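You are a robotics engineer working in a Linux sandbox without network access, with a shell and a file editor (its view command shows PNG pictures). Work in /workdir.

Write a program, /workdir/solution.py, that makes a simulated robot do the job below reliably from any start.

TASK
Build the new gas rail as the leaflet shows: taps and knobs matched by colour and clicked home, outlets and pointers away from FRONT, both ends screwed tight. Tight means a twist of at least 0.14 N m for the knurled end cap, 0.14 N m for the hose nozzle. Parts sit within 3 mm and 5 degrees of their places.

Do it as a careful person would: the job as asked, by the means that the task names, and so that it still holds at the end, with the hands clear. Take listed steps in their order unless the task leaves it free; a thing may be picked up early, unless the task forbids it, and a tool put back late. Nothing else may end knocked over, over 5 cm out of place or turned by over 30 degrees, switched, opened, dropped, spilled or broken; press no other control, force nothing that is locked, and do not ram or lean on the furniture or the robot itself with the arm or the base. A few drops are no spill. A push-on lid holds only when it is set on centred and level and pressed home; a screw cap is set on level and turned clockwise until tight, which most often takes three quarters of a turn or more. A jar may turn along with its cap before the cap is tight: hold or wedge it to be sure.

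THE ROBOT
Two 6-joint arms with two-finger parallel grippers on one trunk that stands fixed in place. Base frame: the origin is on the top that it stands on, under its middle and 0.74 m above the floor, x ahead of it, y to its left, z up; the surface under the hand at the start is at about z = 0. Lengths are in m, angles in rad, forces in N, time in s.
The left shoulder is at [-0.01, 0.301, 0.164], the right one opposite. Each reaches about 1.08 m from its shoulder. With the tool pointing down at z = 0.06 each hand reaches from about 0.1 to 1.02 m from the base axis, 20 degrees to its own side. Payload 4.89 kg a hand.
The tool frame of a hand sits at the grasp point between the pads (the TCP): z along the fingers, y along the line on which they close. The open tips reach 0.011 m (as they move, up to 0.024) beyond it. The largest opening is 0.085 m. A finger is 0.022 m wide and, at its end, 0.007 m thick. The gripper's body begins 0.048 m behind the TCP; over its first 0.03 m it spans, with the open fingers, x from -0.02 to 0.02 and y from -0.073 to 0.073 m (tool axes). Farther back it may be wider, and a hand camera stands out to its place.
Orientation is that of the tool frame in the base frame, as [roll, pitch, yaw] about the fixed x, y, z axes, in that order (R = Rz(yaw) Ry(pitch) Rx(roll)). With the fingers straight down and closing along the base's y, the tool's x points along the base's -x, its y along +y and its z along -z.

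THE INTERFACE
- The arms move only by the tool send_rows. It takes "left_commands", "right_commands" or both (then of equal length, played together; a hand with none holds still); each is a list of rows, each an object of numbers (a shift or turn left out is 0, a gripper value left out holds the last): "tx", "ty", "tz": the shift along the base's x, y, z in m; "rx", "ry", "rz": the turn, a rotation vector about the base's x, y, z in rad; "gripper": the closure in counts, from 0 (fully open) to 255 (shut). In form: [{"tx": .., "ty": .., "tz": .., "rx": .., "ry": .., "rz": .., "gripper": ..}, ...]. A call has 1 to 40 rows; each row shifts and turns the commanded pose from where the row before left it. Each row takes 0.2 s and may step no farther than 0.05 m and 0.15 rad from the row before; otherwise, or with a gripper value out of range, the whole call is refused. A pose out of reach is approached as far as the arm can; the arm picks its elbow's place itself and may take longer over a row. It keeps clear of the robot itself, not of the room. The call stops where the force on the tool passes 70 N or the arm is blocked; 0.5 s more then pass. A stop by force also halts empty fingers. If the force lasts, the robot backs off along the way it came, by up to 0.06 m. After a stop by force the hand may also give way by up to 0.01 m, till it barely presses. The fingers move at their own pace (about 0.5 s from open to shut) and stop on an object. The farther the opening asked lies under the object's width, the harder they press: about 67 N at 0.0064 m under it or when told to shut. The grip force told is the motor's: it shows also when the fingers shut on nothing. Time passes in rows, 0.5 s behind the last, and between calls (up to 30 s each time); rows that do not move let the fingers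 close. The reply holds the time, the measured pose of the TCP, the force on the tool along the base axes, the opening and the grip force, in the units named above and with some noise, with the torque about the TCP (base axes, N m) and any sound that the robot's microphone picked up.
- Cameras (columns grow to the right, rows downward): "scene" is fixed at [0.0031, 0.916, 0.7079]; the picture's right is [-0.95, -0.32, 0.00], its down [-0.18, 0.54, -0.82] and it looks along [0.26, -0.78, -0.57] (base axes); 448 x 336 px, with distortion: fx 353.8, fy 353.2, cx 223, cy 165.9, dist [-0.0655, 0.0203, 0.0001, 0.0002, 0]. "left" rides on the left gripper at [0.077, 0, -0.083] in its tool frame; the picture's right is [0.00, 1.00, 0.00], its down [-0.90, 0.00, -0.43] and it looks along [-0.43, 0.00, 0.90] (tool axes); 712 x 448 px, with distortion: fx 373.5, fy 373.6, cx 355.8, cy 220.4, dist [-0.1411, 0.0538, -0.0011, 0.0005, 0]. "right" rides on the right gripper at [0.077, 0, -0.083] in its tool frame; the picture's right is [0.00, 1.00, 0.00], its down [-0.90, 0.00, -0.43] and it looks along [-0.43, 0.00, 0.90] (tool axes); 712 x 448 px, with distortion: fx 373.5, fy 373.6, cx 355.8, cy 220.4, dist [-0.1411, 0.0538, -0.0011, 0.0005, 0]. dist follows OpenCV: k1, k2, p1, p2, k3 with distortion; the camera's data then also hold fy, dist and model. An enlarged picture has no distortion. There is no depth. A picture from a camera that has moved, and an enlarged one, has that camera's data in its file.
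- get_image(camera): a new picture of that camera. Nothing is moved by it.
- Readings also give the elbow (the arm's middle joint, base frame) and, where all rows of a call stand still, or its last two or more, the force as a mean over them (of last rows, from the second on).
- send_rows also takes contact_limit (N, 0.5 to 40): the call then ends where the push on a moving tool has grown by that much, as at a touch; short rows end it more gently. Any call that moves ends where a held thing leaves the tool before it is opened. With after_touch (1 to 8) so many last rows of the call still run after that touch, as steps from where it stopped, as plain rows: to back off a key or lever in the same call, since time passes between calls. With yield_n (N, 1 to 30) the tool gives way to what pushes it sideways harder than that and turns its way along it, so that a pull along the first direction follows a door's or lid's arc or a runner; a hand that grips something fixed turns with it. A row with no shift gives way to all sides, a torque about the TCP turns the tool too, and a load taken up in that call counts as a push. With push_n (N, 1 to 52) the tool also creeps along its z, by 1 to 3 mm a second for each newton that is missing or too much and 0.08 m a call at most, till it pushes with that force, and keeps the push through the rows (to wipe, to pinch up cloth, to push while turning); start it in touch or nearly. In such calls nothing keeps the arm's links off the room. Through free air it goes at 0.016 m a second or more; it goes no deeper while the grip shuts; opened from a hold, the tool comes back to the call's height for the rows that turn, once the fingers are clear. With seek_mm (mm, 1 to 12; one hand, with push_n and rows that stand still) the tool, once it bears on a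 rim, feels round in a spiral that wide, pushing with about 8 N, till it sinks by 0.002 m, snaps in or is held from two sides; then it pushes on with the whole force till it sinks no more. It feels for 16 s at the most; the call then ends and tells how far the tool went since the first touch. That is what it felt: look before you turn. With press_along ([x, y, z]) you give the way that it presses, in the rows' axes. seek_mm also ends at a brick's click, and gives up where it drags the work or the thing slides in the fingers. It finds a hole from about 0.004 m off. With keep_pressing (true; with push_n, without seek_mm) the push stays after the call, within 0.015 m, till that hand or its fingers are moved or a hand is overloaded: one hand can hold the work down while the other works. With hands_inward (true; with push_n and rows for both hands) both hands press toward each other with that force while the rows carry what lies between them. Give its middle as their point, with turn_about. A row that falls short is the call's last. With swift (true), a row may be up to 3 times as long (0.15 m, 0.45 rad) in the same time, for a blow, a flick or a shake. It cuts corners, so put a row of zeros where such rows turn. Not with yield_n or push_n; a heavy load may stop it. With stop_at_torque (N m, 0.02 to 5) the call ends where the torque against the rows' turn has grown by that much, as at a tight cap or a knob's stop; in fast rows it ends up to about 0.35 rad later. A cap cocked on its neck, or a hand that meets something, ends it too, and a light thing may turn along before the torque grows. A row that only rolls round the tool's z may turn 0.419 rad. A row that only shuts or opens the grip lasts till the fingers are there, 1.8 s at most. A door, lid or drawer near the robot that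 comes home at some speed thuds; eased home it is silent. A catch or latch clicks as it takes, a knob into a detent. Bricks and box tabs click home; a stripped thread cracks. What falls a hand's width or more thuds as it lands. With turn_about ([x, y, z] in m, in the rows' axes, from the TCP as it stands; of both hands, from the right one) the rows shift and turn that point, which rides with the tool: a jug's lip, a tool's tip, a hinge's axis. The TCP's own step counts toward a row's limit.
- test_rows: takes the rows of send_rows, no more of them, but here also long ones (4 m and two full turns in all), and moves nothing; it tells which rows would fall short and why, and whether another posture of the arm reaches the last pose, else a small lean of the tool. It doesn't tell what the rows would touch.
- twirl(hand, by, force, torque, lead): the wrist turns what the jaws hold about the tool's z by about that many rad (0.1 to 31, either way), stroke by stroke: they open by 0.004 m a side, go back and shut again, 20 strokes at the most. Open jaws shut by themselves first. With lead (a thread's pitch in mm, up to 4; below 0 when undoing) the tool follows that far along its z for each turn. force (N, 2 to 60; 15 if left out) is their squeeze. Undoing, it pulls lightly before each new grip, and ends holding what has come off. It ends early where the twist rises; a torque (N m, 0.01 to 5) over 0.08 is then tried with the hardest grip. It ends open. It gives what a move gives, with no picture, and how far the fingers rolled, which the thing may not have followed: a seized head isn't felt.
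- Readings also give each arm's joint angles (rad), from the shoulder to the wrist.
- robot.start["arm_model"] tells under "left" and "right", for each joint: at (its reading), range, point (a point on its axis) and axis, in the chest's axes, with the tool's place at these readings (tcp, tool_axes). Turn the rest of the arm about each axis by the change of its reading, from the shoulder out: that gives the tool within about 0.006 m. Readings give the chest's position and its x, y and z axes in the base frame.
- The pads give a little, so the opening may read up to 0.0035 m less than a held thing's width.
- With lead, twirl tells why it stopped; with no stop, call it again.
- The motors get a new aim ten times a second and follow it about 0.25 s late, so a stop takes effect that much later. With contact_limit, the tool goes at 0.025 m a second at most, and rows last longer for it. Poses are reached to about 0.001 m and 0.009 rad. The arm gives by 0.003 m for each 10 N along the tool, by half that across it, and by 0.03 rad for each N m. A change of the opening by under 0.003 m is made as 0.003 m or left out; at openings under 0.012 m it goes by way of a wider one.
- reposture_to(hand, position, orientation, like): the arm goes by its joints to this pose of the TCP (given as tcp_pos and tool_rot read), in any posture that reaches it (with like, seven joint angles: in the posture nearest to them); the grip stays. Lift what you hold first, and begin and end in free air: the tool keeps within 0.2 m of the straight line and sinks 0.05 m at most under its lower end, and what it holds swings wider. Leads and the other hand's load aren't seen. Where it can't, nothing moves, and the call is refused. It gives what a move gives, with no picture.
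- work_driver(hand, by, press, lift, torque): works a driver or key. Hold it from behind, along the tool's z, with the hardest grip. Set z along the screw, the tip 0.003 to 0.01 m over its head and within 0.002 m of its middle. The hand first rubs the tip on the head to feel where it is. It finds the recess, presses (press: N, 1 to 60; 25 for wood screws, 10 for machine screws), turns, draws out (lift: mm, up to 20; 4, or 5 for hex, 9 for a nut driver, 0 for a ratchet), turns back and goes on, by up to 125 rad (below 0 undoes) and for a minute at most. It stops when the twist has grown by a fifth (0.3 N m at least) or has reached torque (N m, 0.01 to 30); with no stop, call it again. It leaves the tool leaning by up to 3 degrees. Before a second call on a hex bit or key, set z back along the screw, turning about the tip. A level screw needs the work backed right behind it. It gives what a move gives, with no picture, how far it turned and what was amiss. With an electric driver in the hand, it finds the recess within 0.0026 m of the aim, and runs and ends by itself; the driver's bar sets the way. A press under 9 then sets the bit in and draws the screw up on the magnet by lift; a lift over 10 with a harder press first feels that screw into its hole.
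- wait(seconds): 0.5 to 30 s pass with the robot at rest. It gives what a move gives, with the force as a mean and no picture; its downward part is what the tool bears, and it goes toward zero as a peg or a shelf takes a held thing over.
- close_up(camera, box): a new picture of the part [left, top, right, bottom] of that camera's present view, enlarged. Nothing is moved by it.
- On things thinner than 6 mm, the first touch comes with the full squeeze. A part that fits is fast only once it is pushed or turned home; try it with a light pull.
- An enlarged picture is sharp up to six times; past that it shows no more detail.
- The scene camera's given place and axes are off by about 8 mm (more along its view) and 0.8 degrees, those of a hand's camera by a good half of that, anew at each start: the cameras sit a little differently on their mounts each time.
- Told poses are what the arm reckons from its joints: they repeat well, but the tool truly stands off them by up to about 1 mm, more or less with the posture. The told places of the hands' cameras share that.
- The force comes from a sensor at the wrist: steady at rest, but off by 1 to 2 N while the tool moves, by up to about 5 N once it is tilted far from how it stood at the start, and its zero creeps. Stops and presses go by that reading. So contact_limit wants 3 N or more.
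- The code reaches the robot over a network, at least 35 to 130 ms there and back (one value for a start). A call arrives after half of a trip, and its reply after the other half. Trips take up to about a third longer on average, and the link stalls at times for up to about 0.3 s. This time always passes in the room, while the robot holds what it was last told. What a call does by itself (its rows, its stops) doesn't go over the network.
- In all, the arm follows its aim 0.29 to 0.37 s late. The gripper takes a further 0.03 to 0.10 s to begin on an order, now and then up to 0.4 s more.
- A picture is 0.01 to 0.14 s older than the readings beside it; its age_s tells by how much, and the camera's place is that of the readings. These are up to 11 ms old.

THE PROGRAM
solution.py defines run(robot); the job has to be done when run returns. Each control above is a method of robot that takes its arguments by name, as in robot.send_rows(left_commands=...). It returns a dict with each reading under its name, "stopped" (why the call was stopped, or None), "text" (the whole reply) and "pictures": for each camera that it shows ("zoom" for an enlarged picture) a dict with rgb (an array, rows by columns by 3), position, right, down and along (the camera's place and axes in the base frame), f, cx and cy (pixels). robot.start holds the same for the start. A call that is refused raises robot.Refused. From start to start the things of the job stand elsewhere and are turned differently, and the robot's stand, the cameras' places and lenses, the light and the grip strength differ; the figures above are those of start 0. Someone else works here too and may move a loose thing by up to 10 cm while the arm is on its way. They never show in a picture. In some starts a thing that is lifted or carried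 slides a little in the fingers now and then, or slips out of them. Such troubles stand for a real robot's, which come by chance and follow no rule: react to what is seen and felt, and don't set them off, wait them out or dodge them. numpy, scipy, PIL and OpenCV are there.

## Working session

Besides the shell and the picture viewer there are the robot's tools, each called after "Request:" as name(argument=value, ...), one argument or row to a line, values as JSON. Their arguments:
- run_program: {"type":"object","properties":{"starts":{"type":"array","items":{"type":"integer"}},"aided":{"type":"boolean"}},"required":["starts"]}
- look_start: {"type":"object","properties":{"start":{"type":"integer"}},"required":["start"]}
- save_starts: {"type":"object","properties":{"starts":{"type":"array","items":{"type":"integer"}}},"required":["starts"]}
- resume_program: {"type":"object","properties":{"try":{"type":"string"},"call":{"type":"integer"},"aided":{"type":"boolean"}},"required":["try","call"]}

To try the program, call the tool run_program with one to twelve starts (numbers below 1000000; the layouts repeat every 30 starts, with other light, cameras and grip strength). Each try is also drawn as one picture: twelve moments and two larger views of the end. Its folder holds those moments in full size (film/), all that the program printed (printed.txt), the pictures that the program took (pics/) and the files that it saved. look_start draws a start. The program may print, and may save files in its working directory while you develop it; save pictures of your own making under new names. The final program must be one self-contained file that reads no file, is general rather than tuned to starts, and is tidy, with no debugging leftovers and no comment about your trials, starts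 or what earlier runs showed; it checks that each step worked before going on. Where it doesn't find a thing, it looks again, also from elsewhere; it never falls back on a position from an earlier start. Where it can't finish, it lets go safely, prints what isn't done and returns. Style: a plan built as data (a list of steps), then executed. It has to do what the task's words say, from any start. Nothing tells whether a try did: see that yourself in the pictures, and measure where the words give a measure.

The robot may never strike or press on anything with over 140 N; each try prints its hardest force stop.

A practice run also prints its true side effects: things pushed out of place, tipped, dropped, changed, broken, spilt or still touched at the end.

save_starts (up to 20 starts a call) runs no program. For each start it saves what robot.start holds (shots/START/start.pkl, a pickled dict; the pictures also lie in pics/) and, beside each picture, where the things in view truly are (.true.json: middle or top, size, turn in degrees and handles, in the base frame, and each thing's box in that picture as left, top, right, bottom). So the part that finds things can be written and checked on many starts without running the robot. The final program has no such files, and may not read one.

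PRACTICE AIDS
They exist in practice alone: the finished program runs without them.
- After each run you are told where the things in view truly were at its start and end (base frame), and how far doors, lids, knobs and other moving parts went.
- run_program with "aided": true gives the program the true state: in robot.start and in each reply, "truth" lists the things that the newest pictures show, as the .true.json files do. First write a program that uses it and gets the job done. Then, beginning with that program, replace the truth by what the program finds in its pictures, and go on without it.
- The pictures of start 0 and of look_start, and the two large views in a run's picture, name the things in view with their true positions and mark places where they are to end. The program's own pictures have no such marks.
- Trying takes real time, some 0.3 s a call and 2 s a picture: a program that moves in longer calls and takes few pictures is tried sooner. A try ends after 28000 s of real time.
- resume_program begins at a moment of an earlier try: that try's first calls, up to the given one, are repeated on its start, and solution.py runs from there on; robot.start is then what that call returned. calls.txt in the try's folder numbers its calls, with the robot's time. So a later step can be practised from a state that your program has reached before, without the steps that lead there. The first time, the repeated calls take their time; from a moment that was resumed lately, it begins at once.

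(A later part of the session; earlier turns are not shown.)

```bash
cd /workdir && ls && wc -l src/* && cat mk.sh && cat src/p0_head* src/p1*
```

```text
__pycache__
cal.pkl
collect13.py
cs.py
data.py
dev.py
devlib.py
dv.py
ed.py
geo1.py
geo2.py
geo3.py
gt.pkl
lay.py
layouts.txt
main.py
mk.sh
od.py
ov.py
pics
rep.py
runs
sheet.py
shots
solution.py
src
src_v1
src_v2
start0
t1.py
t_b.py
t_big.py
t_blob.py
t_cal.py
t_cal2.py
t_cal3.py
t_click.py
t_comp.py
t_f.py
t_fing.py
t_fing2.py
t_gt.py
t_id.py
t_load.py
t_loadlib.py
t_one.py
t_part.py
t_plan.py
t_ring.py
t_show.py
t_show2.py
t_sink.py
t_tune.py
tab.py
v
vis0.py
x0.pkl
   13 src/p0_head.py
  139 src/p1_geometry.py
  215 src/p2_shapes.py
  371 src/p3_vision.py
  192 src/p4_arms.py
  112 src/p5_grips.py
  463 src/p6_job.py
   47 src/p7_plan.py
 1552 total
cat /workdir/src/p*.py > /workdir/main.py
"""Builds the gas rail: nozzle and end cap screwed on, then taps, ignition switches and knobs."""
from dataclasses import dataclass
from functools import cached_property, partial
from itertools import product, tee
from operator import itemgetter

import cv2
import numpy as np
from numpy.linalg import inv, norm
from scipy.optimize import least_squares
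from scipy.spatial import ConvexHull
from scipy.spatial.transform import Rotation

# ---------------------------------------------------------------- geometry

MM = 1e-3
DEG = np.pi / 180
X, Y, Z = np.eye(3)


def turn(vector):
    return Rotation.from_rotvec(vector).as_matrix()


def turn_between(before, after):
    """Rotation vector, in base axes, that takes one frame's axes to the other's."""
    return Rotation.from_matrix(after[:3, :3] @ before[:3, :3].T).as_rotvec()


def frame(position=(0, 0, 0), rotation=np.eye(3)):
    result = np.zeros(np.broadcast_shapes(np.shape(position)[:-1], rotation.shape[:-2]) + (4, 4))
    result[..., :3, :3], result[..., :3, 3], result[..., 3, 3] = rotation, position, 1
    return result


def spins(count):
    """Frames turned about z in equal steps, once round."""
    return frame(rotation=turn(np.outer(np.arange(count) * 2 * np.pi / count, Z)))


def shifted(pose, shift):
    return frame(shift) @ pose


def apply(pose, points):
    """The points as placed by a pose, or by each of a stack of poses."""
    return points @ np.swapaxes(pose[..., :3, :3], -1, -2) + (pose[:3, 3] if pose.ndim == 2 else pose[:, None, :3, 3])


def unit(vectors):
    return vectors / (norm(vectors, axis=-1, keepdims=True) + 1e-12)


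def angle(a, b):
    return np.arccos(np.clip(unit(a) @ unit(b), -1, 1))


def align(a, b):
    """The smallest rotation that takes direction a to direction b."""
    axis = np.cross(a, b)
    return turn(unit(axis if norm(axis) > 1e-9 else np.cross(a, [.3, .5, .8])) * angle(a, b))


def ramp(value, zero, one):
    return np.clip((value - zero) / (one - zero), 0, 1)


# ---------------------------------------------------------------- shapes (measures in mm)

def ring(radius, z, y=0, count=36):
    a = np.linspace(0, 2 * np.pi, count + 1)
    return np.c_[radius * np.cos(a), y + radius * np.sin(a), np.full(count + 1, z)] * MM


def lathe(*profile, y=0):
    return np.vstack([ring(radius, z, y)[:-1] for radius, z in profile])


def block(low, high, rounding=0):
    corners = np.array(list(product(*zip(np.add(low, rounding), np.subtract(high, rounding)))))
    outward = np.array(list(product((-1, 1), repeat=3)))
    fan = unit(np.array(list(product((0, 1), repeat=3)))[1:]) * rounding
    return (corners[:, None] + outward[:, None] * fan).reshape(-1, 3) * MM


def rectangle(x0, x1, y0, y1, z):
    return np.array([[x0, y0, z], [x1, y0, z], [x1, y1, z], [x0, y1, z], [x0, y0, z]]) * MM


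def resample(line, pitch):
    """Evenly spaced points of a polyline, and its direction at each."""
    run = np.r_[0, np.cumsum(norm(np.diff(line, axis=0), axis=1))]
    at = np.arange(pitch / 2, run[-1], pitch)
    i = np.searchsorted(run, at) - 1
    direction = unit(line[i + 1] - line[i])
    return line[i] + direction * (at - run[i])[:, None], direction


def dots(*lines):
    return np.vstack([resample(line, 3 * MM)[0] for line in lines])


class Shape:
    """A rigid thing in its own frame: convex solids, lines on them and spots of known colour."""

    def __init__(self, solids, lines=(), spots=(), pitch=1.0):
        self.solids, self.lines, self.pitch = solids, lines, pitch * MM
        self.creases = [resample(line, self.pitch) for line in lines]
        self.faces = [np.unique(np.float32(ConvexHull(s).equations.round(6)), axis=0) for s in solids]
        self.points = np.vstack(solids or lines)
        bulk = solids[0] if solids else self.points
        self.middle = (bulk.min(0) + bulk.max(0)) / 2
        self.spots = [(name, points, np.array([self.outward(p) for p in points])) for name, points in spots]

    def outward(self, point):
        nearest = [faces[(faces @ np.r_[point, 1]).argmax()] for faces in self.faces]
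        return min(nearest, key=lambda face: face @ np.r_[point, 1])[:3]

    def hides(self, points, eye):
        hidden, starts, rays = np.zeros(len(points), bool), np.float32(points.T), np.float32((eye - points).T)
        for faces in self.faces:
            climb = faces[:, :3] @ rays + 1e-12
            cross = -(faces[:, :3] @ starts + faces[:, 3:] + 0.2 * MM) / climb
            hidden |= (cross * (climb < 0)).max(0) < np.where(climb > 0, cross, 1).min(0)
        return hidden

    def outline(self, eye):
        """The edge points that are seen from the eye, and the edges' directions."""
        pieces = list(self.creases)
        for solid in self.solids:
            seen = (solid - eye) @ align(Z, solid.mean(0) - eye)
            hull = cv2.convexHull(np.float32(seen[:, :2] / seen[:, 2:] * 1e3), returnPoints=False).ravel()
            pieces.append(resample(solid[np.r_[hull, hull[0]]], self.pitch))
        points, directions = map(np.vstack, zip(*pieces))
        keep = ~self.hides(points, eye)
        return points[keep], directions[keep]

    def surfaces(self, eye, up):
        """For each kind of surface, the spots of it that are seen from the eye."""
        for name, points, outward in self.spots:
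            seen = outward @ unit(eye) > (0.6 if name == 'ribbed' else 0.25)
            if name == 'steel':    # it is a mirror, and looks like steel only where it faces the ceiling
                seen &= outward @ up > 0.8
            yield name, points[seen][~self.hides(points[seen], eye)]


def assembly(things):
    """The outline of several things as one shape; each is given as a shape and its pose."""
    return Shape([apply(pose, solid) for shape, pose in things for solid in shape.solids],
                 [apply(pose, line) for shape, pose in things for line in shape.lines], pitch=1.5)
```

```bash
cd /workdir && cat src/p2* src/p3*
```

```text
DOWN = np.diag([-1.0, 1, -1])    # the tool's axes when it points straight down
COLOURS = ('blue', 'green', 'white')
SOCKET_Y = dict(blue=75, green=0, white=-75)
STUD_Y = dict(nozzle=-140, cap=140)


def rail_shape():
    """The manifold on its plate; x points away from FRONT, z = 0 is the table."""
    solids = [block((-40, -165, 12), (40, 165, 24), 1.5), block((-12, -155, 46), (12, 155, 70), 2)]
    lines = []
    for size, y in enumerate(SOCKET_Y.values()):
        solids.append(lathe((12, 70), (12, 83), (11, 84), y=y))
        lines += [ring(6 + size, 84, y), ring(12, 72, y), ring(12, 81, y)]
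    for y in STUD_Y.values():
        solids += [lathe((11, 70), (11, 74), y=y), lathe((6, 74), (6, 88.5), (5, 90), y=y)]
        lines += [ring(11, 74, y), ring(5, 90, y)]
    return Shape(solids, lines, [('blue', dots(rectangle(-34, 34, -110, 110, 24))),
                                 ('red', dots(rectangle(-34, -22, -153, -126, 24)))], pitch=2)


def cap_shape():
    return Shape([lathe((12.5, 0), (13, 0.8), (13, 21), (12.1, 22.2))],
                 [ring(12.1, 22.2), ring(13, 21), ring(13, 17.6), ring(5.8, 0)],
                 [('steel', dots(ring(8, 22.2), ring(3, 22.2), ring(13, 7), ring(13, 13), ring(8.8, 0))),
                  ('plain', dots(ring(5.5, 22.2), ring(2, 22.2))),
                  ('hollow', dots(ring(4.5, 0))), ('plain', dots(ring(8.8, 0))),
                  ('ribbed', dots(*(ring(13, z) for z in (4, 7, 10, 13))))])


def nozzle_shape():
    barb = [lathe((5.7, z), (4.6, z + 7)) for z in (21.4, 28.4, 35.4, 42.4)]
    return Shape([lathe((12.6, 0), (13.5, 1), (13.5, 20.4), (12.6, 21.4))] + barb,
                 [ring(14.3, 8.3), ring(14.3, 13.3), ring(5.8, 0), ring(12.6, 21.4), ring(4.6, 49.4), ring(3, 49.4)],
                 [('brass', dots(ring(13.5, 4), ring(9, 21.4))), ('red', dots(ring(14.3, 10.8))),
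                  ('brass', dots(*(ring(5.2, z) for z in (25, 32, 39, 46))))])


def switch_shape():
    return Shape([lathe((14.5, 0), (14.9, .4), (14.9, 10.8), (14.5, 11.2))],
                 [ring(5.2, 11.2), ring(5.2, 0), ring(14.9, 5.6), ring(14.5, 11.2), ring(14.5, 0)],
                 [('red', dots(ring(10, 11.2), ring(10, 0), ring(14.9, 2.5), ring(14.9, 8.5)))])


def tap_shape(colour):
    size = COLOURS.index(colour)
    a = 12 + size / 2
    outlet = [solid @ align(X, Z) + 9.5 * MM * Z
              for solid in (lathe((6, a), (6, a + 6)), lathe((4.5, a + 6), (4.5, a + 16)))]
    band = [rectangle(-a - .4, a + .4, -a - .4, a + .4, z) for z in (14, 15, 16, 17, 18)]
    return Shape([block((-a, -a, 0), (a, a, 24), 1.5), lathe((4, 24), (4, 48), (3.3, 49)),
                  lathe((5 + size, -12), (5 + size, 0))] + outlet,
                 [ring(3.3, 49), band[0], band[4]],
                 [('brass', dots(rectangle(-a, a, -a, a, 7), rectangle(-8, 8, -8, 8, 24), ring(4, 36))),
                  ('brass', dots(*(ring(4.5, a + z) for z in (8, 11, 14))) @ align(X, Z) + 9.5 * MM * Z),
                  (colour, dots(*band[1:4]))])


def knob_shape(colour):
    r = 16 + 2.5 * COLOURS.index(colour)
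    return Shape([lathe((r, 0), (r, 11.5), (r - 3.5, 16)), block((2.5 - r, -5.5, 14), (r - 2.5, 5.5, 27), 2)],
                 [rectangle(0, r - 4, -2.6, 2.6, 27), ring(r, 11.5)],
                 [('black', dots(ring(r - 5, 16), ring(r - 2, 14), ring(r - 5, 0), rectangle(5 - r, -2, -1, 1, 27))),
                  (colour, dots(rectangle(2, r - 6, -.8, .8, 27)))])


RAIL = rail_shape()
MANIFOLD = Shape(RAIL.solids[1:])
BOARD = Shape([block((-155, -400, 0), (155, 400, 12)), block((-120, 225, 12), (100, 275, 28))], pitch=4)

# The long edges of the open hand's pads, in the tool's frame.
PADS = Shape([], [np.array([[x, side * y, -24], [x, side * y, 5]]) * MM
                  for x, y in ((10.5, 44.4), (10.5, 49.4), (-9.5, 41.9)) for side in (1, -1)])

# Room round the board that is kept clear of: the table, the leaflets behind, and the things at either end.
SURROUNDINGS = [block((-900, -900, -10), (900, 900, 0)),
                np.vstack([rectangle(173, 500, -700, 700, 0), rectangle(320, 500, -700, 700, 270)]),
                block((-160, -900, 0), (300, -403, 85)), block((-160, -900, 0), (300, -430, 125)),
                block((-100, 475, 0), (300, 900, 50)), block((-200, 600, 0), (300, 900, 150))]


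def hand_shape(opening):
    """The fingers, in the tool's frame, as far as they hide things from the hand's camera."""
    half, tip = opening / MM / 2, finger_reach(opening) / MM
    pad = block((-11.5, half, tip - 1), (11.5, half + 8, tip)), block((-12, half, tip - 39), (12, half + 16, tip - 36))
    link = block((-20, half + 2, tip - 40), (20, half + 24, tip - 36)), block((-20, 10, -65), (20, 73, -50))
    return Shape([np.vstack(piece) * [1, side, 1] for piece in (pad, link) for side in (1, -1)])


def hand_balls(opening):
    """Balls that cover the hand, its camera and the wrist: x, y, z and radius in the tool's frame."""
    half, tip = opening / MM / 2, finger_reach(opening) / MM
    finger = [(x, half + y, tip - z, 0) for x in (-11, 0, 11) for y, z in ((0, 0), (7.5, 0), (4, 9), (11, 18), (14, 34))]
    finger += [(x, half + 8, tip - 45, 6) for x in (-14, 0, 14)] + [(x, half + 25, tip - 51, 8) for x in (-6, 6)]
    finger += [(0, 43 + half / 2, -52, 14), (0, 56, -78, 14), (0, 15, -93, 31)]
    body = [(0, 0, -z, radius) for z, radius in ((125, 42), (165, 42), (205, 45), (242, 60))]
    camera = [(85, 0, -98, 22), (58, 0, -115, 18), (-38, 0, -100, 24)]
    return np.vstack([finger, np.multiply(finger, [1, -1, 1, 1]), body, camera]) * MM


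def finger_reach(opening):
    """How far the finger tips reach beyond the TCP."""
    return np.interp(opening, [0.035, 0.05, 0.07, 0.085], [0.024, 0.021, 0.0165, 0.011])


# ---------------------------------------------------------------- the parts

@dataclass(eq=False)
class Handle:
    """A place where the pads can bear on a part."""
    closing: str       # 'faces': along the part's y; 'ends': along its z; 'round': from any side
    width: float       # between the pads
    patch: np.ndarray  # where they should bear, midway between them; the finger tips stay above its lower edge
    cost: float = 0


def handle(closing, width, low, high, half=0, cost=0):
    spots = product(np.linspace(-half, half, 5 if half else 1), [0], np.linspace(low, high, 9))
    return Handle(closing, width * MM, np.array(list(spots)) * MM, cost)


def leaning(*degrees):
    return [np.cos(a * DEG) * Z + np.sin(a * DEG) * X for a in degrees]


def dome(*rows):
    """Directions in rings round z; each ring is given by its angle from z and its count."""
    return np.vstack([ring(np.sin(a * DEG), np.cos(a * DEG), count=count)[:-1] / MM for a, count in rows])


@dataclass(eq=False)
class Kind:
    """A sort of part. Its frame has z up and x along its outlet or pointer, as it sits on the rail."""
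    name: str
    family: str
    shape: Shape
    rests: list      # its own directions that commonly point up while it lies loose, the likeliest first
    handles: list    # the first one is for fastening it
    entry: float     # the height at which it meets its seat
    home: float      # the height at which it is fast

    def __post_init__(self):
        self.round = self.family in ('nozzle', 'cap', 'switch')
        self.width = self.handles[0].width
        self.body = self.shape.points[self.shape.points[:, 2] >= 0]    # without the stem, which stands in a hole
        low, high = self.shape.points[:, 2].min() / MM, self.shape.points[:, 2].max() / MM
        self.handles.append(Handle('ends', (high - low) * MM, ring(2, (low + high) / 2, count=8), 0.5))

    @property
    def tumbles(self):
        """Its own directions that may point up after a fall."""
        if self.round:
            return leaning(*range(0, 181, 15))
        return dome((20, 6), (45, 8), (70, 12), (90, 16), (110, 12), (133, 8), (158, 6), (180, 1))

    @property
    def steady(self):
        """A tilt from which it surely drops back onto its foot."""
        return 0.75 * np.arctan2(2 * self.body[self.body[:, 2] == 0, 0].max(), self.body[:, 2].max())

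    @property
    def proud(self):
        """How far above its home it rests before it is fastened."""
        return dict(nozzle=5, cap=5, switch=0.5, tap=1, knob=1.5)[self.family] * MM


NOZZLE = Kind('hose nozzle', 'nozzle', nozzle_shape(), leaning(90, 107, 0),
              [handle('round', 27, 1, 20), handle('round', 10.5, 24, 47, cost=0.8)], 0.090, 0.074)
CAP = Kind('end cap', 'cap', cap_shape(), leaning(0, 90, 180), [handle('round', 26, 1, 21)], 0.090, 0.074)
SWITCH = Kind('ignition switch', 'switch', switch_shape(), leaning(0, 20, 35, 50, 90),
              [handle('round', 30, 0, 11)], 0.133, 0.108)
TAPS = {colour: Kind(f'{colour} tap', 'tap', tap_shape(colour), [Z],
                     [handle('faces', 24.5 + size, 2, 22, 9), handle('round', 8, 26, 47, cost=1)], 0.096, 0.084)
        for size, colour in enumerate(COLOURS)}
KNOBS = {colour: Kind(f'{colour} knob', 'knob', knob_shape(colour), [Z],
                      [handle('faces', 11, 17.5, 26, 9), handle('round', 32 + 5 * size, 0, 11, cost=1)], 0.133, 0.1215)
         for size, colour in enumerate(COLOURS)}
KINDS = [NOZZLE, CAP, SWITCH, *TAPS.values(), *KNOBS.values()]


@dataclass(eq=False)
class Thing:
    """A part that has been seen."""
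    kind: Kind
    pose: np.ndarray
    score: float = 1.0

    @property
    def middle(self):
        return apply(self.pose, self.kind.shape.middle)

    @property
    def upright(self):
        return angle(self.pose[:3, 2], Z) < 30 * DEG


@dataclass(eq=False)
class Seat:
    """A place on the rail, and the kind of part that belongs there."""
    kind: Kind
    y: float

    def pose(self, rail):
        return rail @ frame([0, self.y * MM, self.kind.home])

    @property
    def spins(self):
        return spins(24 if self.kind.round else 1)

    @property
    def top_grips(self):
        """The poses, in the seat's frame, in which a hand holds the part from straight above."""
        height = self.kind.handles[0].patch[:, 2].min() + finger_reach(self.kind.width) + 0.0025
        return spins(24 if self.kind.round else 2) @ frame(height * Z, DOWN)


# ---------------------------------------------------------------- vision

WOOD = np.array([0.22, 0.35])    # log(R/G), log(G/B) of the work board in neutral light
SEEN, LIKELY, SURE = 0.2, 0.28, 0.45    # scores from which a part counts as such
HUE_WEIGHTS = np.float32([[.45, .45, .45], [1.2, -1.2, 0], [.7, .7, -1.4]])    # hue counts more than shade

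TESTS = dict(
    red=lambda a, b, l, e: ramp(a, .45, .75) * ramp(b, .75, .5),
    brass=lambda a, b, l, e: ramp(b, .42, .62) * ramp(a, .65, .45),
    blue=lambda a, b, l, e: ramp(b, .1, -.15),
    green=lambda a, b, l, e: ramp(a, .25, .1) * ramp(b - a, .35, .55),
    white=lambda a, b, l, e: ramp(b, .5, .3) * ramp(b, -.25, -.1) * ramp(a, -.2, -.08) * ramp(l, -.7, -.4),
    steel=lambda a, b, l, e: ramp(a + b, .5, .35) * ramp(a + b, -.12, -.02) * ramp(l, -.9, -.6),
    black=lambda a, b, l, e: ramp(l, -.3, -.6) * ramp(abs(a) + abs(b), .55, .35),
    plain=lambda a, b, l, e: ramp(e, .008, .004),
    hollow=lambda a, b, l, e: np.maximum(ramp(e, .005, .01), ramp(l, -.7, -1)))


def lens_matrix(picture):
    return np.array([[picture['f'], 0, picture['cx']], [0, picture.get('fy', picture['f']), picture['cy']], [0, 0, 1]])


def sample(image, pixels, how=cv2.INTER_NEAREST):
    """The image's values at a pixel, or at a list or table of pixels."""
    if not np.size(pixels):
        return np.zeros(pixels.shape[:-1] + image.shape[2:])
    values = cv2.remap(image, np.array(pixels, np.float32, ndmin=3), None, how, borderMode=cv2.BORDER_REPLICATE)
    return values.reshape(pixels.shape[:-1] + image.shape[2:])


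class Camera:
    """What has been learnt about a hand's camera: the error of its mount and its colour cast."""

    def __init__(self):
        self.mount = frame()
        self.tint = np.array([0, 0, 4.65])


class View:
    """A picture, freed of its lens's distortion, and the place from which it was taken."""

    def __init__(self, picture, camera):
        axes = np.c_[picture['right'], picture['down'], picture['along']]
        self.camera, self.told = camera, frame(picture['position'], Rotation.from_matrix(axes).as_matrix())
        self.rgb, self.lens = picture['rgb'], lens_matrix(picture)
        self.free = np.pad(np.ones(np.subtract(self.rgb.shape[:2], 6), np.uint8), 3)    # where nothing is in the way
        if np.any(picture.get('dist', 0)):
            self.lens = self.lens @ np.diag([0.92, 0.92, 1])
            maps = cv2.initUndistortRectifyMap(lens_matrix(picture), np.array(picture['dist']), None, self.lens,
                                               self.free.shape[::-1], cv2.CV_32FC1)
            self.rgb = cv2.remap(self.rgb, *maps, cv2.INTER_CUBIC, borderMode=cv2.BORDER_REPLICATE)
            self.free &= cv2.remap(self.free, *maps, cv2.INTER_NEAREST)
        self.roots = cv2.GaussianBlur(np.sqrt(np.float32(self.rgb) / 255), (0, 0), 0.8)
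        self.smooth = cv2.transform(self.roots, HUE_WEIGHTS)
        self.maps = {}

    @property
    def pose(self):
        return self.told @ self.camera.mount

    def pixels(self, points):
        seen = apply(inv(self.pose), points) @ self.lens.T
        return seen[..., :2] / seen[..., 2:].clip(0.01)

    def ground(self, pixels, z):
        """Where the rays through these pixels come to the height z."""
        rays, eye = np.insert(pixels, 2, 1, -1) @ (self.pose[:3, :3] @ inv(self.lens)).T, self.pose[:3, 3]
        return eye + rays * ((z - eye[2]) / rays[..., 2:].clip(None, -1e-3))

    def scale(self, points):
        """Pixels per mm at these points."""
        return self.lens[0, 0] * MM / apply(inv(self.pose), points)[..., 2].clip(0.01)

    def share_shown(self, shape, pose):
        return sample(self.free, self.outline(shape, pose)[1]).mean()

    def silhouette(self, things):
        mask = np.zeros_like(self.free)
        for shape, pose in things:
            for solid in shape.solids:
                cv2.fillConvexPoly(mask, cv2.convexHull(np.int32(self.pixels(apply(pose, solid)))), 1)
        return mask

    def hide(self, things):
        """Notes that these things, each a shape and its pose, stand in the way."""
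        self.free &= 1 - self.silhouette(things)
        return self

    def shows(self, points):
        return sample(self.free, self.pixels(points)) > 0

    @cached_property
    def tones(self):
        red, green, blue = cv2.split(np.log(255 * self.roots ** 2 + 4))
        tones = red - green, green - blue, (red + green + blue) / 3
        grey = cv2.GaussianBlur(sum(cv2.split(self.roots)) / 3, (0, 0), 1)
        busy = cv2.GaussianBlur(cv2.magnitude(cv2.Sobel(grey, -1, 1, 0), cv2.Sobel(grey, -1, 0, 1)) / 8, (0, 0), 2)
        return [tone - np.float32(tint) for tone, tint in zip(tones, self.camera.tint)] + [busy]

    def colour(self, name, reach=0):
        """How well each pixel, or the best one within reach of it, passes a test."""
< truncated lines 317-323 >
... ** (round(2 * np.log2(blur + 0.1)) / 2)), max(0.7, round(spread))
        if key not in self.maps:
            image = cv2.GaussianBlur(self.smooth, (0, 0), key[0])
            gx, gy = (cv2.Sobel(image, -1, *order, scale=(key[0] + 1) / 8) for order in ((1, 0), (0, 1)))
            xx, xy, yy = (cv2.GaussianBlur(sum(cv2.split(a * b)), (0, 0), key[1]) for a, b in ((gx, gx), (gx, gy), (gy, gy)))
            self.maps[key] = np.dstack([xx - yy, 2 * xy]) / (xx + yy + 0.015 ** 2)[..., None]
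        return self.maps[key]

    def normals(self, points, directions):
        return unit(self.pixels(points + 0.1 * MM * directions) - self.pixels(points))[:, ::-1] * [-1, 1]

    def outline(self, shape, pose):
        """The edge points that face the camera, in the shape's own frame; their pixels, and the normals there."""
        points, directions = shape.outline(apply(inv(pose), self.pose[:3, 3]))
        placed = apply(pose, points)
        return points, self.pixels(placed), self.normals(placed, directions @ pose[:3, :3].T)

    def edges(self, pixels, normals, reach):
        """How far along each normal the nearest strong edge lies, and how sure that is."""
        shares = np.linspace(-1, 1, 25)
        at = np.float32(pixels[:, None] + (shares * reach[:, None])[..., None] * normals[:, None])
        across, along = np.float32(normals[:, None]), np.float32(normals[:, None, ::-1] * [-1, 1])
        slope = norm(sum(sign / 4.2 * sample(self.smooth, at + 0.7 * sign * across + side * along, cv2.INTER_LINEAR)
                         for sign, side in product((-1, 1), (-2, 0, 2))), axis=2)
        before, here, after = slope[:, :-2], slope[:, 1:-1], slope[:, 2:]
        merit = (here >= before) * (here > after) * np.sqrt(here) * np.exp(-1.5 * shares[1:-1] ** 2)
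        best = np.arange(len(pixels)), merit.argmax(1)
        a, b, c = before[best], here[best], after[best]
        offset = reach * (shares[1 + best[1]] + ((a - c) / (2 * (a - 2 * b + c) - 1e-9)).clip(-.5, .5) / 12)
        return offset, (merit[best] > 0) * ramp(b, 0.006, 0.025) * sample(self.free, pixels)


def agreement(view, shape, pose, blur, shifts=np.zeros((1, 2)), every=1):
    """How well edges and surfaces bear out the shape at this pose (0 to 1), for each shift of the picture."""
    def mean(values, pixels, doubt):
        pixels = np.float32(pixels) + np.float32(shifts)[:, None]
        free = sample(view.free, pixels)
        return (values(pixels) * free).sum(1) / (free.sum(1) + doubt), ramp(free.sum(1), 0, 8 / every)

    def lined_up(grain, normals):
        wanted = np.float32(np.c_[normals[:, 0] ** 2 - normals[:, 1] ** 2, 2 * normals.prod(1)])
        return lambda pixels: np.einsum('spc,pc->sp', sample(grain, pixels), wanted).clip(-0.3)

    _, pixels, normals = (part[::every] for part in view.outline(shape, pose))
    scale = view.scale(apply(pose, shape.middle))
    result = mean(lined_up(view.grain(blur * scale), normals), pixels, 0.04 / shape.pitch / every)[0].clip(0)
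    for name, points in shape.surfaces(apply(inv(pose), view.pose[:3, 3]), pose[2, :3]):
        points = apply(pose, points[::every])
        if name == 'ribbed':
            values = lined_up(view.grain(0, scale), view.normals(points, pose[:3, 2]))
        else:
            values = partial(sample, view.colour(name, int(blur * scale)))
        share, seen = mean(values, view.pixels(points), 1e-6)
        result *= 1 - 0.7 * seen * ramp(share, 0.6, 0.1)
    return result


def score(view, shape, pose):
    return agreement(view, shape, pose, 0.2)[0]


def slide(view, shape, pose, reach, step):
    """Slides the shape across the picture, by up to reach mm, to where it agrees best."""
    middle = apply(pose, shape.middle)
    steps = np.arange(-reach, reach + 0.1, step) * view.scale(middle)
    shifts = np.array(list(product(steps, steps)))
    merit = agreement(view, shape, pose, 0.45 * step, shifts, every=2)
    return merit.max(), shifted(pose, view.ground(view.pixels(middle) + shifts[merit.argmax()], middle[2]) - middle)


def nudged(pose, pivot, change, axes=np.eye(3)):
    """The pose shifted (mm) along and turned (degrees) about the axes, round the pivot."""
    return frame(pivot + axes @ change[:3] * MM, turn(axes @ change[3:] * DEG)) @ shifted(pose, -pivot)


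def departure(shape, guess, pose, axes):
    """The nudge, round the shape's middle, that takes the guess to the pose."""
    return np.r_[(apply(pose, shape.middle) - apply(guess, shape.middle)) @ axes / MM, turn_between(guess, pose) @ axes / DEG]


def refine(view, shape, guess, slack, reaches=(2, 1.5, 1, 0.7, 0.5), axes=np.eye(3), start=None):
    """Draws the outline onto the picture's edges; slack is how far the guess may be off (mm, degrees)."""
    pivot, stiffness = apply(guess, shape.middle), 1 / np.square(slack)
    pose = guess if start is None else start
    change = departure(shape, guess, pose, axes)
    for reach in reaches:
        points, pixels, normals = view.outline(shape, pose)
        placed = apply(pose, points)
        scale = view.scale(placed)
        offset, weight = view.edges(pixels, normals, np.maximum(reach * scale, 2))
        motions = np.r_[axes.T[:, None] * MM + 0 * placed, np.cross(axes.T[:, None] * DEG, placed - apply(pose, shape.middle))]
        slopes = ((view.pixels(placed + 0.01 * motions) - pixels) * normals).sum(2) / 0.01 / scale
        weight = weight / (1 + (offset / scale / (0.3 * reach)) ** 2) * 0.6 * shape.pitch / MM
        change = change + np.linalg.solve(np.diag(stiffness) + slopes * weight @ slopes.T,
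                                          slopes * weight @ (offset / scale) - change * stiffness)
        pose = nudged(guess, pivot, change, axes)
    return pose


def polish(view, shape, guesses, slack, axes=np.eye(3), rounds=8):
    """Refines each guess, then shakes the best one out of false fits; returns its score and pose."""
    def attempt(guess, start):
        pose = refine(view, shape, guess, slack, axes=axes, start=start)
        return score(view, shape, pose), pose, guess

    chance = np.random.default_rng(0)
    best = max((attempt(guess, guess) for guess in guesses), key=itemgetter(0))
    for _ in range(rounds):
        shake = chance.normal(size=6) * np.minimum(slack, [1.2, 1.2, 1.2, 4, 4, 4])
        best = max(best, attempt(best[2], nudged(best[1], apply(best[1], shape.middle), shake, axes)), key=itemgetter(0))
    return best[:2]


def fit_held(view, shape, expected, axes):
    """The score and the pose of a held part, which may have slid a little along the pads or pitched between them."""
    shape, middle = Shape(shape.solids, shape.lines), apply(expected, shape.middle)

    def merit(pose, blur=0.2):
        doubt = norm(departure(shape, expected, pose, axes) / [4, 4, 7, 9, 9, 9])
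        return agreement(view, shape, pose, blur)[0] * np.exp(-doubt ** 2 / 2)

    starts = [nudged(expected, middle, np.array([x, 0, z, 0, pitch, 0]), axes)
              for x, z, pitch in product((-4, -2, 0, 2, 4), (-4, -2, 0, 2, 4, 6, 8), (-12, -6, 0, 6, 12))]
    starts = [expected, *sorted(starts, key=partial(merit, blur=0.5))[-8:]]
    pose = max((refine(view, shape, expected, [1.5, 1, 2, 0.4, 3, 0.4], axes=axes, start=start) for start in starts), key=merit)
    return score(view, shape, pose), pose


def blobs(view):
    """Small things that stand out from their surroundings: (pixel, shares of some colours), strongest first."""
    scale = view.scale(view.ground(view.lens[:2, 2], 0.02))
    ground = cv2.medianBlur(np.uint8(255 * view.roots), int(35 * scale) * 2 + 1) / np.float32(255)
    contrast = norm(view.smooth - ground @ HUE_WEIGHTS.T, axis=2).clip(0, 0.15)
    soft = cv2.GaussianBlur(contrast, (0, 0), 10 * scale)
    xx, xy, yy = (cv2.Sobel(soft, -1, *order) / 4 for order in ((2, 0), (1, 1), (0, 2)))
    merit = -((xx + yy) / 2 + np.hypot((xx - yy) / 2, xy)) * (10 * scale) ** 2
    peaks = np.argwhere((merit == cv2.dilate(merit, np.ones((int(24 * scale),) * 2))) & (merit > 0.012))[:, ::-1]
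    shares = {name: cv2.GaussianBlur(view.colour(name), (0, 0), 8 * scale) for name in ('red', 'black', 'brass', 'blue')}
    return [(peak, {name: sample(share, peak) for name, share in shares.items()})
            for peak in sorted(peaks, key=lambda peak: -sample(merit, peak))]


def suspects(shares):
    """The kinds of part that a blob with these shares of colour may be."""
    likely = dict(switch=shares['red'] > .25, knob=shares['black'] > .25, tap=shares['brass'] > .03,
                  nozzle=shares['brass'] > .03, cap=shares['red'] < .25 and shares['brass'] < .15 and shares['blue'] < .5)
    return [kind for kind in KINDS if likely[kind.family]]


def standing_free(view, thing):
    """The share of bare ground round a thing."""
    margin = np.ones((2 * int(3 * view.scale(thing.middle)) + 1,) * 2)
    mask = cv2.dilate(view.silhouette([(thing.kind.shape, thing.pose)]), margin)
    surface = thing.kind.shape.spots[0][0]
    bare = view.free * view.colour('plain') * (1 - view.colour(surface) * (surface != 'steel'))
    return bare[cv2.dilate(mask, None) > mask].mean() if mask.any() else 0


def supported(thing, terrain):
    """Whether a thing would stay as it lies."""
    points = apply(thing.pose, thing.kind.body)
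    feet = points[points[:, 2] < terrain(points) + 2.5 * MM]
    if len(feet) == 0 or points[:, 2].min() < terrain(thing.middle + ring(2, 0)).min() - MM:
        return False
    return cv2.pointPolygonTest(cv2.convexHull(np.float32(feet[:, :2] / MM)), tuple(thing.middle[:2] / MM), True) > -1


def recognise(view, kinds, point, terrain, wanted):
    """The part of one of these kinds that best explains the picture near a point; the wanted kind may lie any way."""
    levels, slack = np.unique(terrain(point + ring(22, 0))), [5, 5, 0.5, 4, 4, 10]

    def resting(kind, rotation, place, level):
        height = level - ((kind.body - kind.shape.middle) @ rotation[2]).min()
        return frame(view.ground(view.pixels(place), height) - rotation @ kind.shape.middle, rotation)

    def settled(kind, pose, level):
        rotation = align(pose[:3, 2], Z) @ pose[:3, :3] if angle(pose[:3, 2], Z) < 9 * DEG else pose[:3, :3]
        return resting(kind, rotation, apply(pose, kind.shape.middle), level)

    def sketch(kind, up):
        rotations = spins(1 if kind.round and abs(up[2]) > 0.99 else 24)[:, :3, :3] @ align(up, Z)
        slid = [slide(view, kind.shape, resting(kind, rotation, point, levels.mean()), 18, 2) for rotation in rotations]
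        slid.sort(key=itemgetter(0), reverse=True)
        return slid[0][0], kind, up, [pose for _, pose in slid[:4]]

    def fits(kind, up, guesses):
        rough = polish(view, kind.shape, guesses, slack, rounds=3)[1]
        for level in levels:
            pose = polish(view, kind.shape, [settled(kind, rough, level)], slack, rounds=2)[1]
            thing = Thing(kind, settled(kind, pose, level))
            likely = (1 if up is kind.rests[0] else 0.85) * (1 if supported(thing, terrain) else 0.6)
            shown = ramp(view.share_shown(kind.shape, thing.pose), 0.3, 0.8)
            thing.score = score(view, kind.shape, thing.pose) * standing_free(view, thing) * likely * shown
            yield thing

    things = []
    for ways in ([(kind, up) for kind in kinds for up in kind.rests],
                 [(kind, up) for kind in kinds if kind is wanted for up in kind.tumbles]):
        sketches = sorted((sketch(*way) for way in ways), key=itemgetter(0))
        things += [thing for merit, *way in sketches[-4:] if merit > max(0.1, 0.6 * sketches[-1][0]) for thing in fits(*way)]
        if any(thing.score > SURE for thing in things):
            break
    return max(things, key=lambda thing: thing.score, default=None)


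def fit_rail(view, shape, guess, slack, reaches):
    """The score and the pose of the rail's shape, which stands flat on the board."""
    pose = refine(view, shape, shifted(guess, -guess[2, 3] * Z), [slack, slack, 0.1, 0.02, 0.02, slack / 3], reaches)
    return score(view, shape, pose), pose


def search_rail(view):
    """The score and the pose of the rail, wherever it stands in the picture."""
    guesses = [slide(view, RAIL, guess, 20, 2.5)[1] for guess in rail_guesses(view)]
    fits = [fit_rail(view, RAIL, guess, 5, (4, 3, 2, 1.5, 1, 0.7, 0.5)) for guess in guesses
            if view.shows(apply(guess, RAIL.solids[0])).mean() > 0.7]
    return max(fits, key=itemgetter(0), default=(0, None))


def rail_guesses(view):
    """Poses of the rail, either way round, for each blue patch of about its plate's size."""
    blue = cv2.morphologyEx(np.uint8(view.colour('blue') > 0.5), cv2.MORPH_CLOSE, np.ones((41, 41)))
    for border in cv2.findContours(blue, cv2.RETR_EXTERNAL, cv2.CHAIN_APPROX_SIMPLE)[0]:
        corners = cv2.boxPoints(cv2.minAreaRect(np.float32(view.ground(border[:, 0], 0.024)[:, :2] / MM))) * MM
        across, along = sorted(np.diff(corners[:3], axis=0), key=norm)
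        if 0.05 < norm(across) < 0.12 and 0.27 < norm(along) < 0.38:
            yield from frame([*corners.mean(0), 0], turn(np.arctan2(-along[0], along[1]) * Z)) @ spins(2)


def balance_colours(view, board):
    """Learns the camera's colour cast from the bare wood."""
    points = apply(board, np.array(list(product(range(-140, 141, 10), range(-390, 391, 10), [12]))) * MM)
    pixels = view.pixels(points[view.shows(points)])
    view.camera.tint = view.camera.tint + [np.median(sample(tone, pixels)) for tone in view.tones[:3]] - np.r_[WOOD, 0]


def calibrate(views, rail, own_view, tool):
    """Sets the camera's mount so that the views agree on the rail, and its own view shows the pads where they are.

    Returns the rail's pose and the misfit in mm."""
    def placed(x):
        return nudged(shifted(rail, -rail[2, 3] * Z), rail[:3, 3], np.r_[x[6:8], 0, 0, 0, x[8]])

    def sighting(view, shape, place, weight):
        pose = slide(view, shape, place(best), reach, reach / 8)[1]
        pose = refine(view, shape, pose, np.array([10, 10, 8, 1, 1, 2]) * reach / 20, reaches)
        points, pixels, normals = view.outline(shape, pose)
        normals *= weight * (sample(view.free, pixels) / view.scale(apply(pose, points)))[:, None]
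        return lambda x: ((view.pixels(apply(place(x), points)) - pixels) * normals).sum(1)

    def misfit(x):
        own_view.camera.mount = frame(x[:3] * MM, turn(x[3:6] * DEG))
        return np.concatenate([errors(x) for errors in sightings] + [x[:6] / np.repeat([5, 0.6], 3)])

    best = np.zeros(9)
    for reach, reaches in ((20, (5, 4, 3, 2, 2, 1.5, 1, 1)), (4, (2, 1.5, 1, 1)), (1, (1, 0.7, 0.5))):
        sightings = [sighting(view, RAIL, placed, 1) for view in views]
        if reach < 20:
            sightings.append(sighting(own_view, PADS, lambda _: tool, 6))
        best = least_squares(misfit, best).x
        spread = np.sqrt(np.mean(misfit(best) ** 2))
    return placed(best), spread
```

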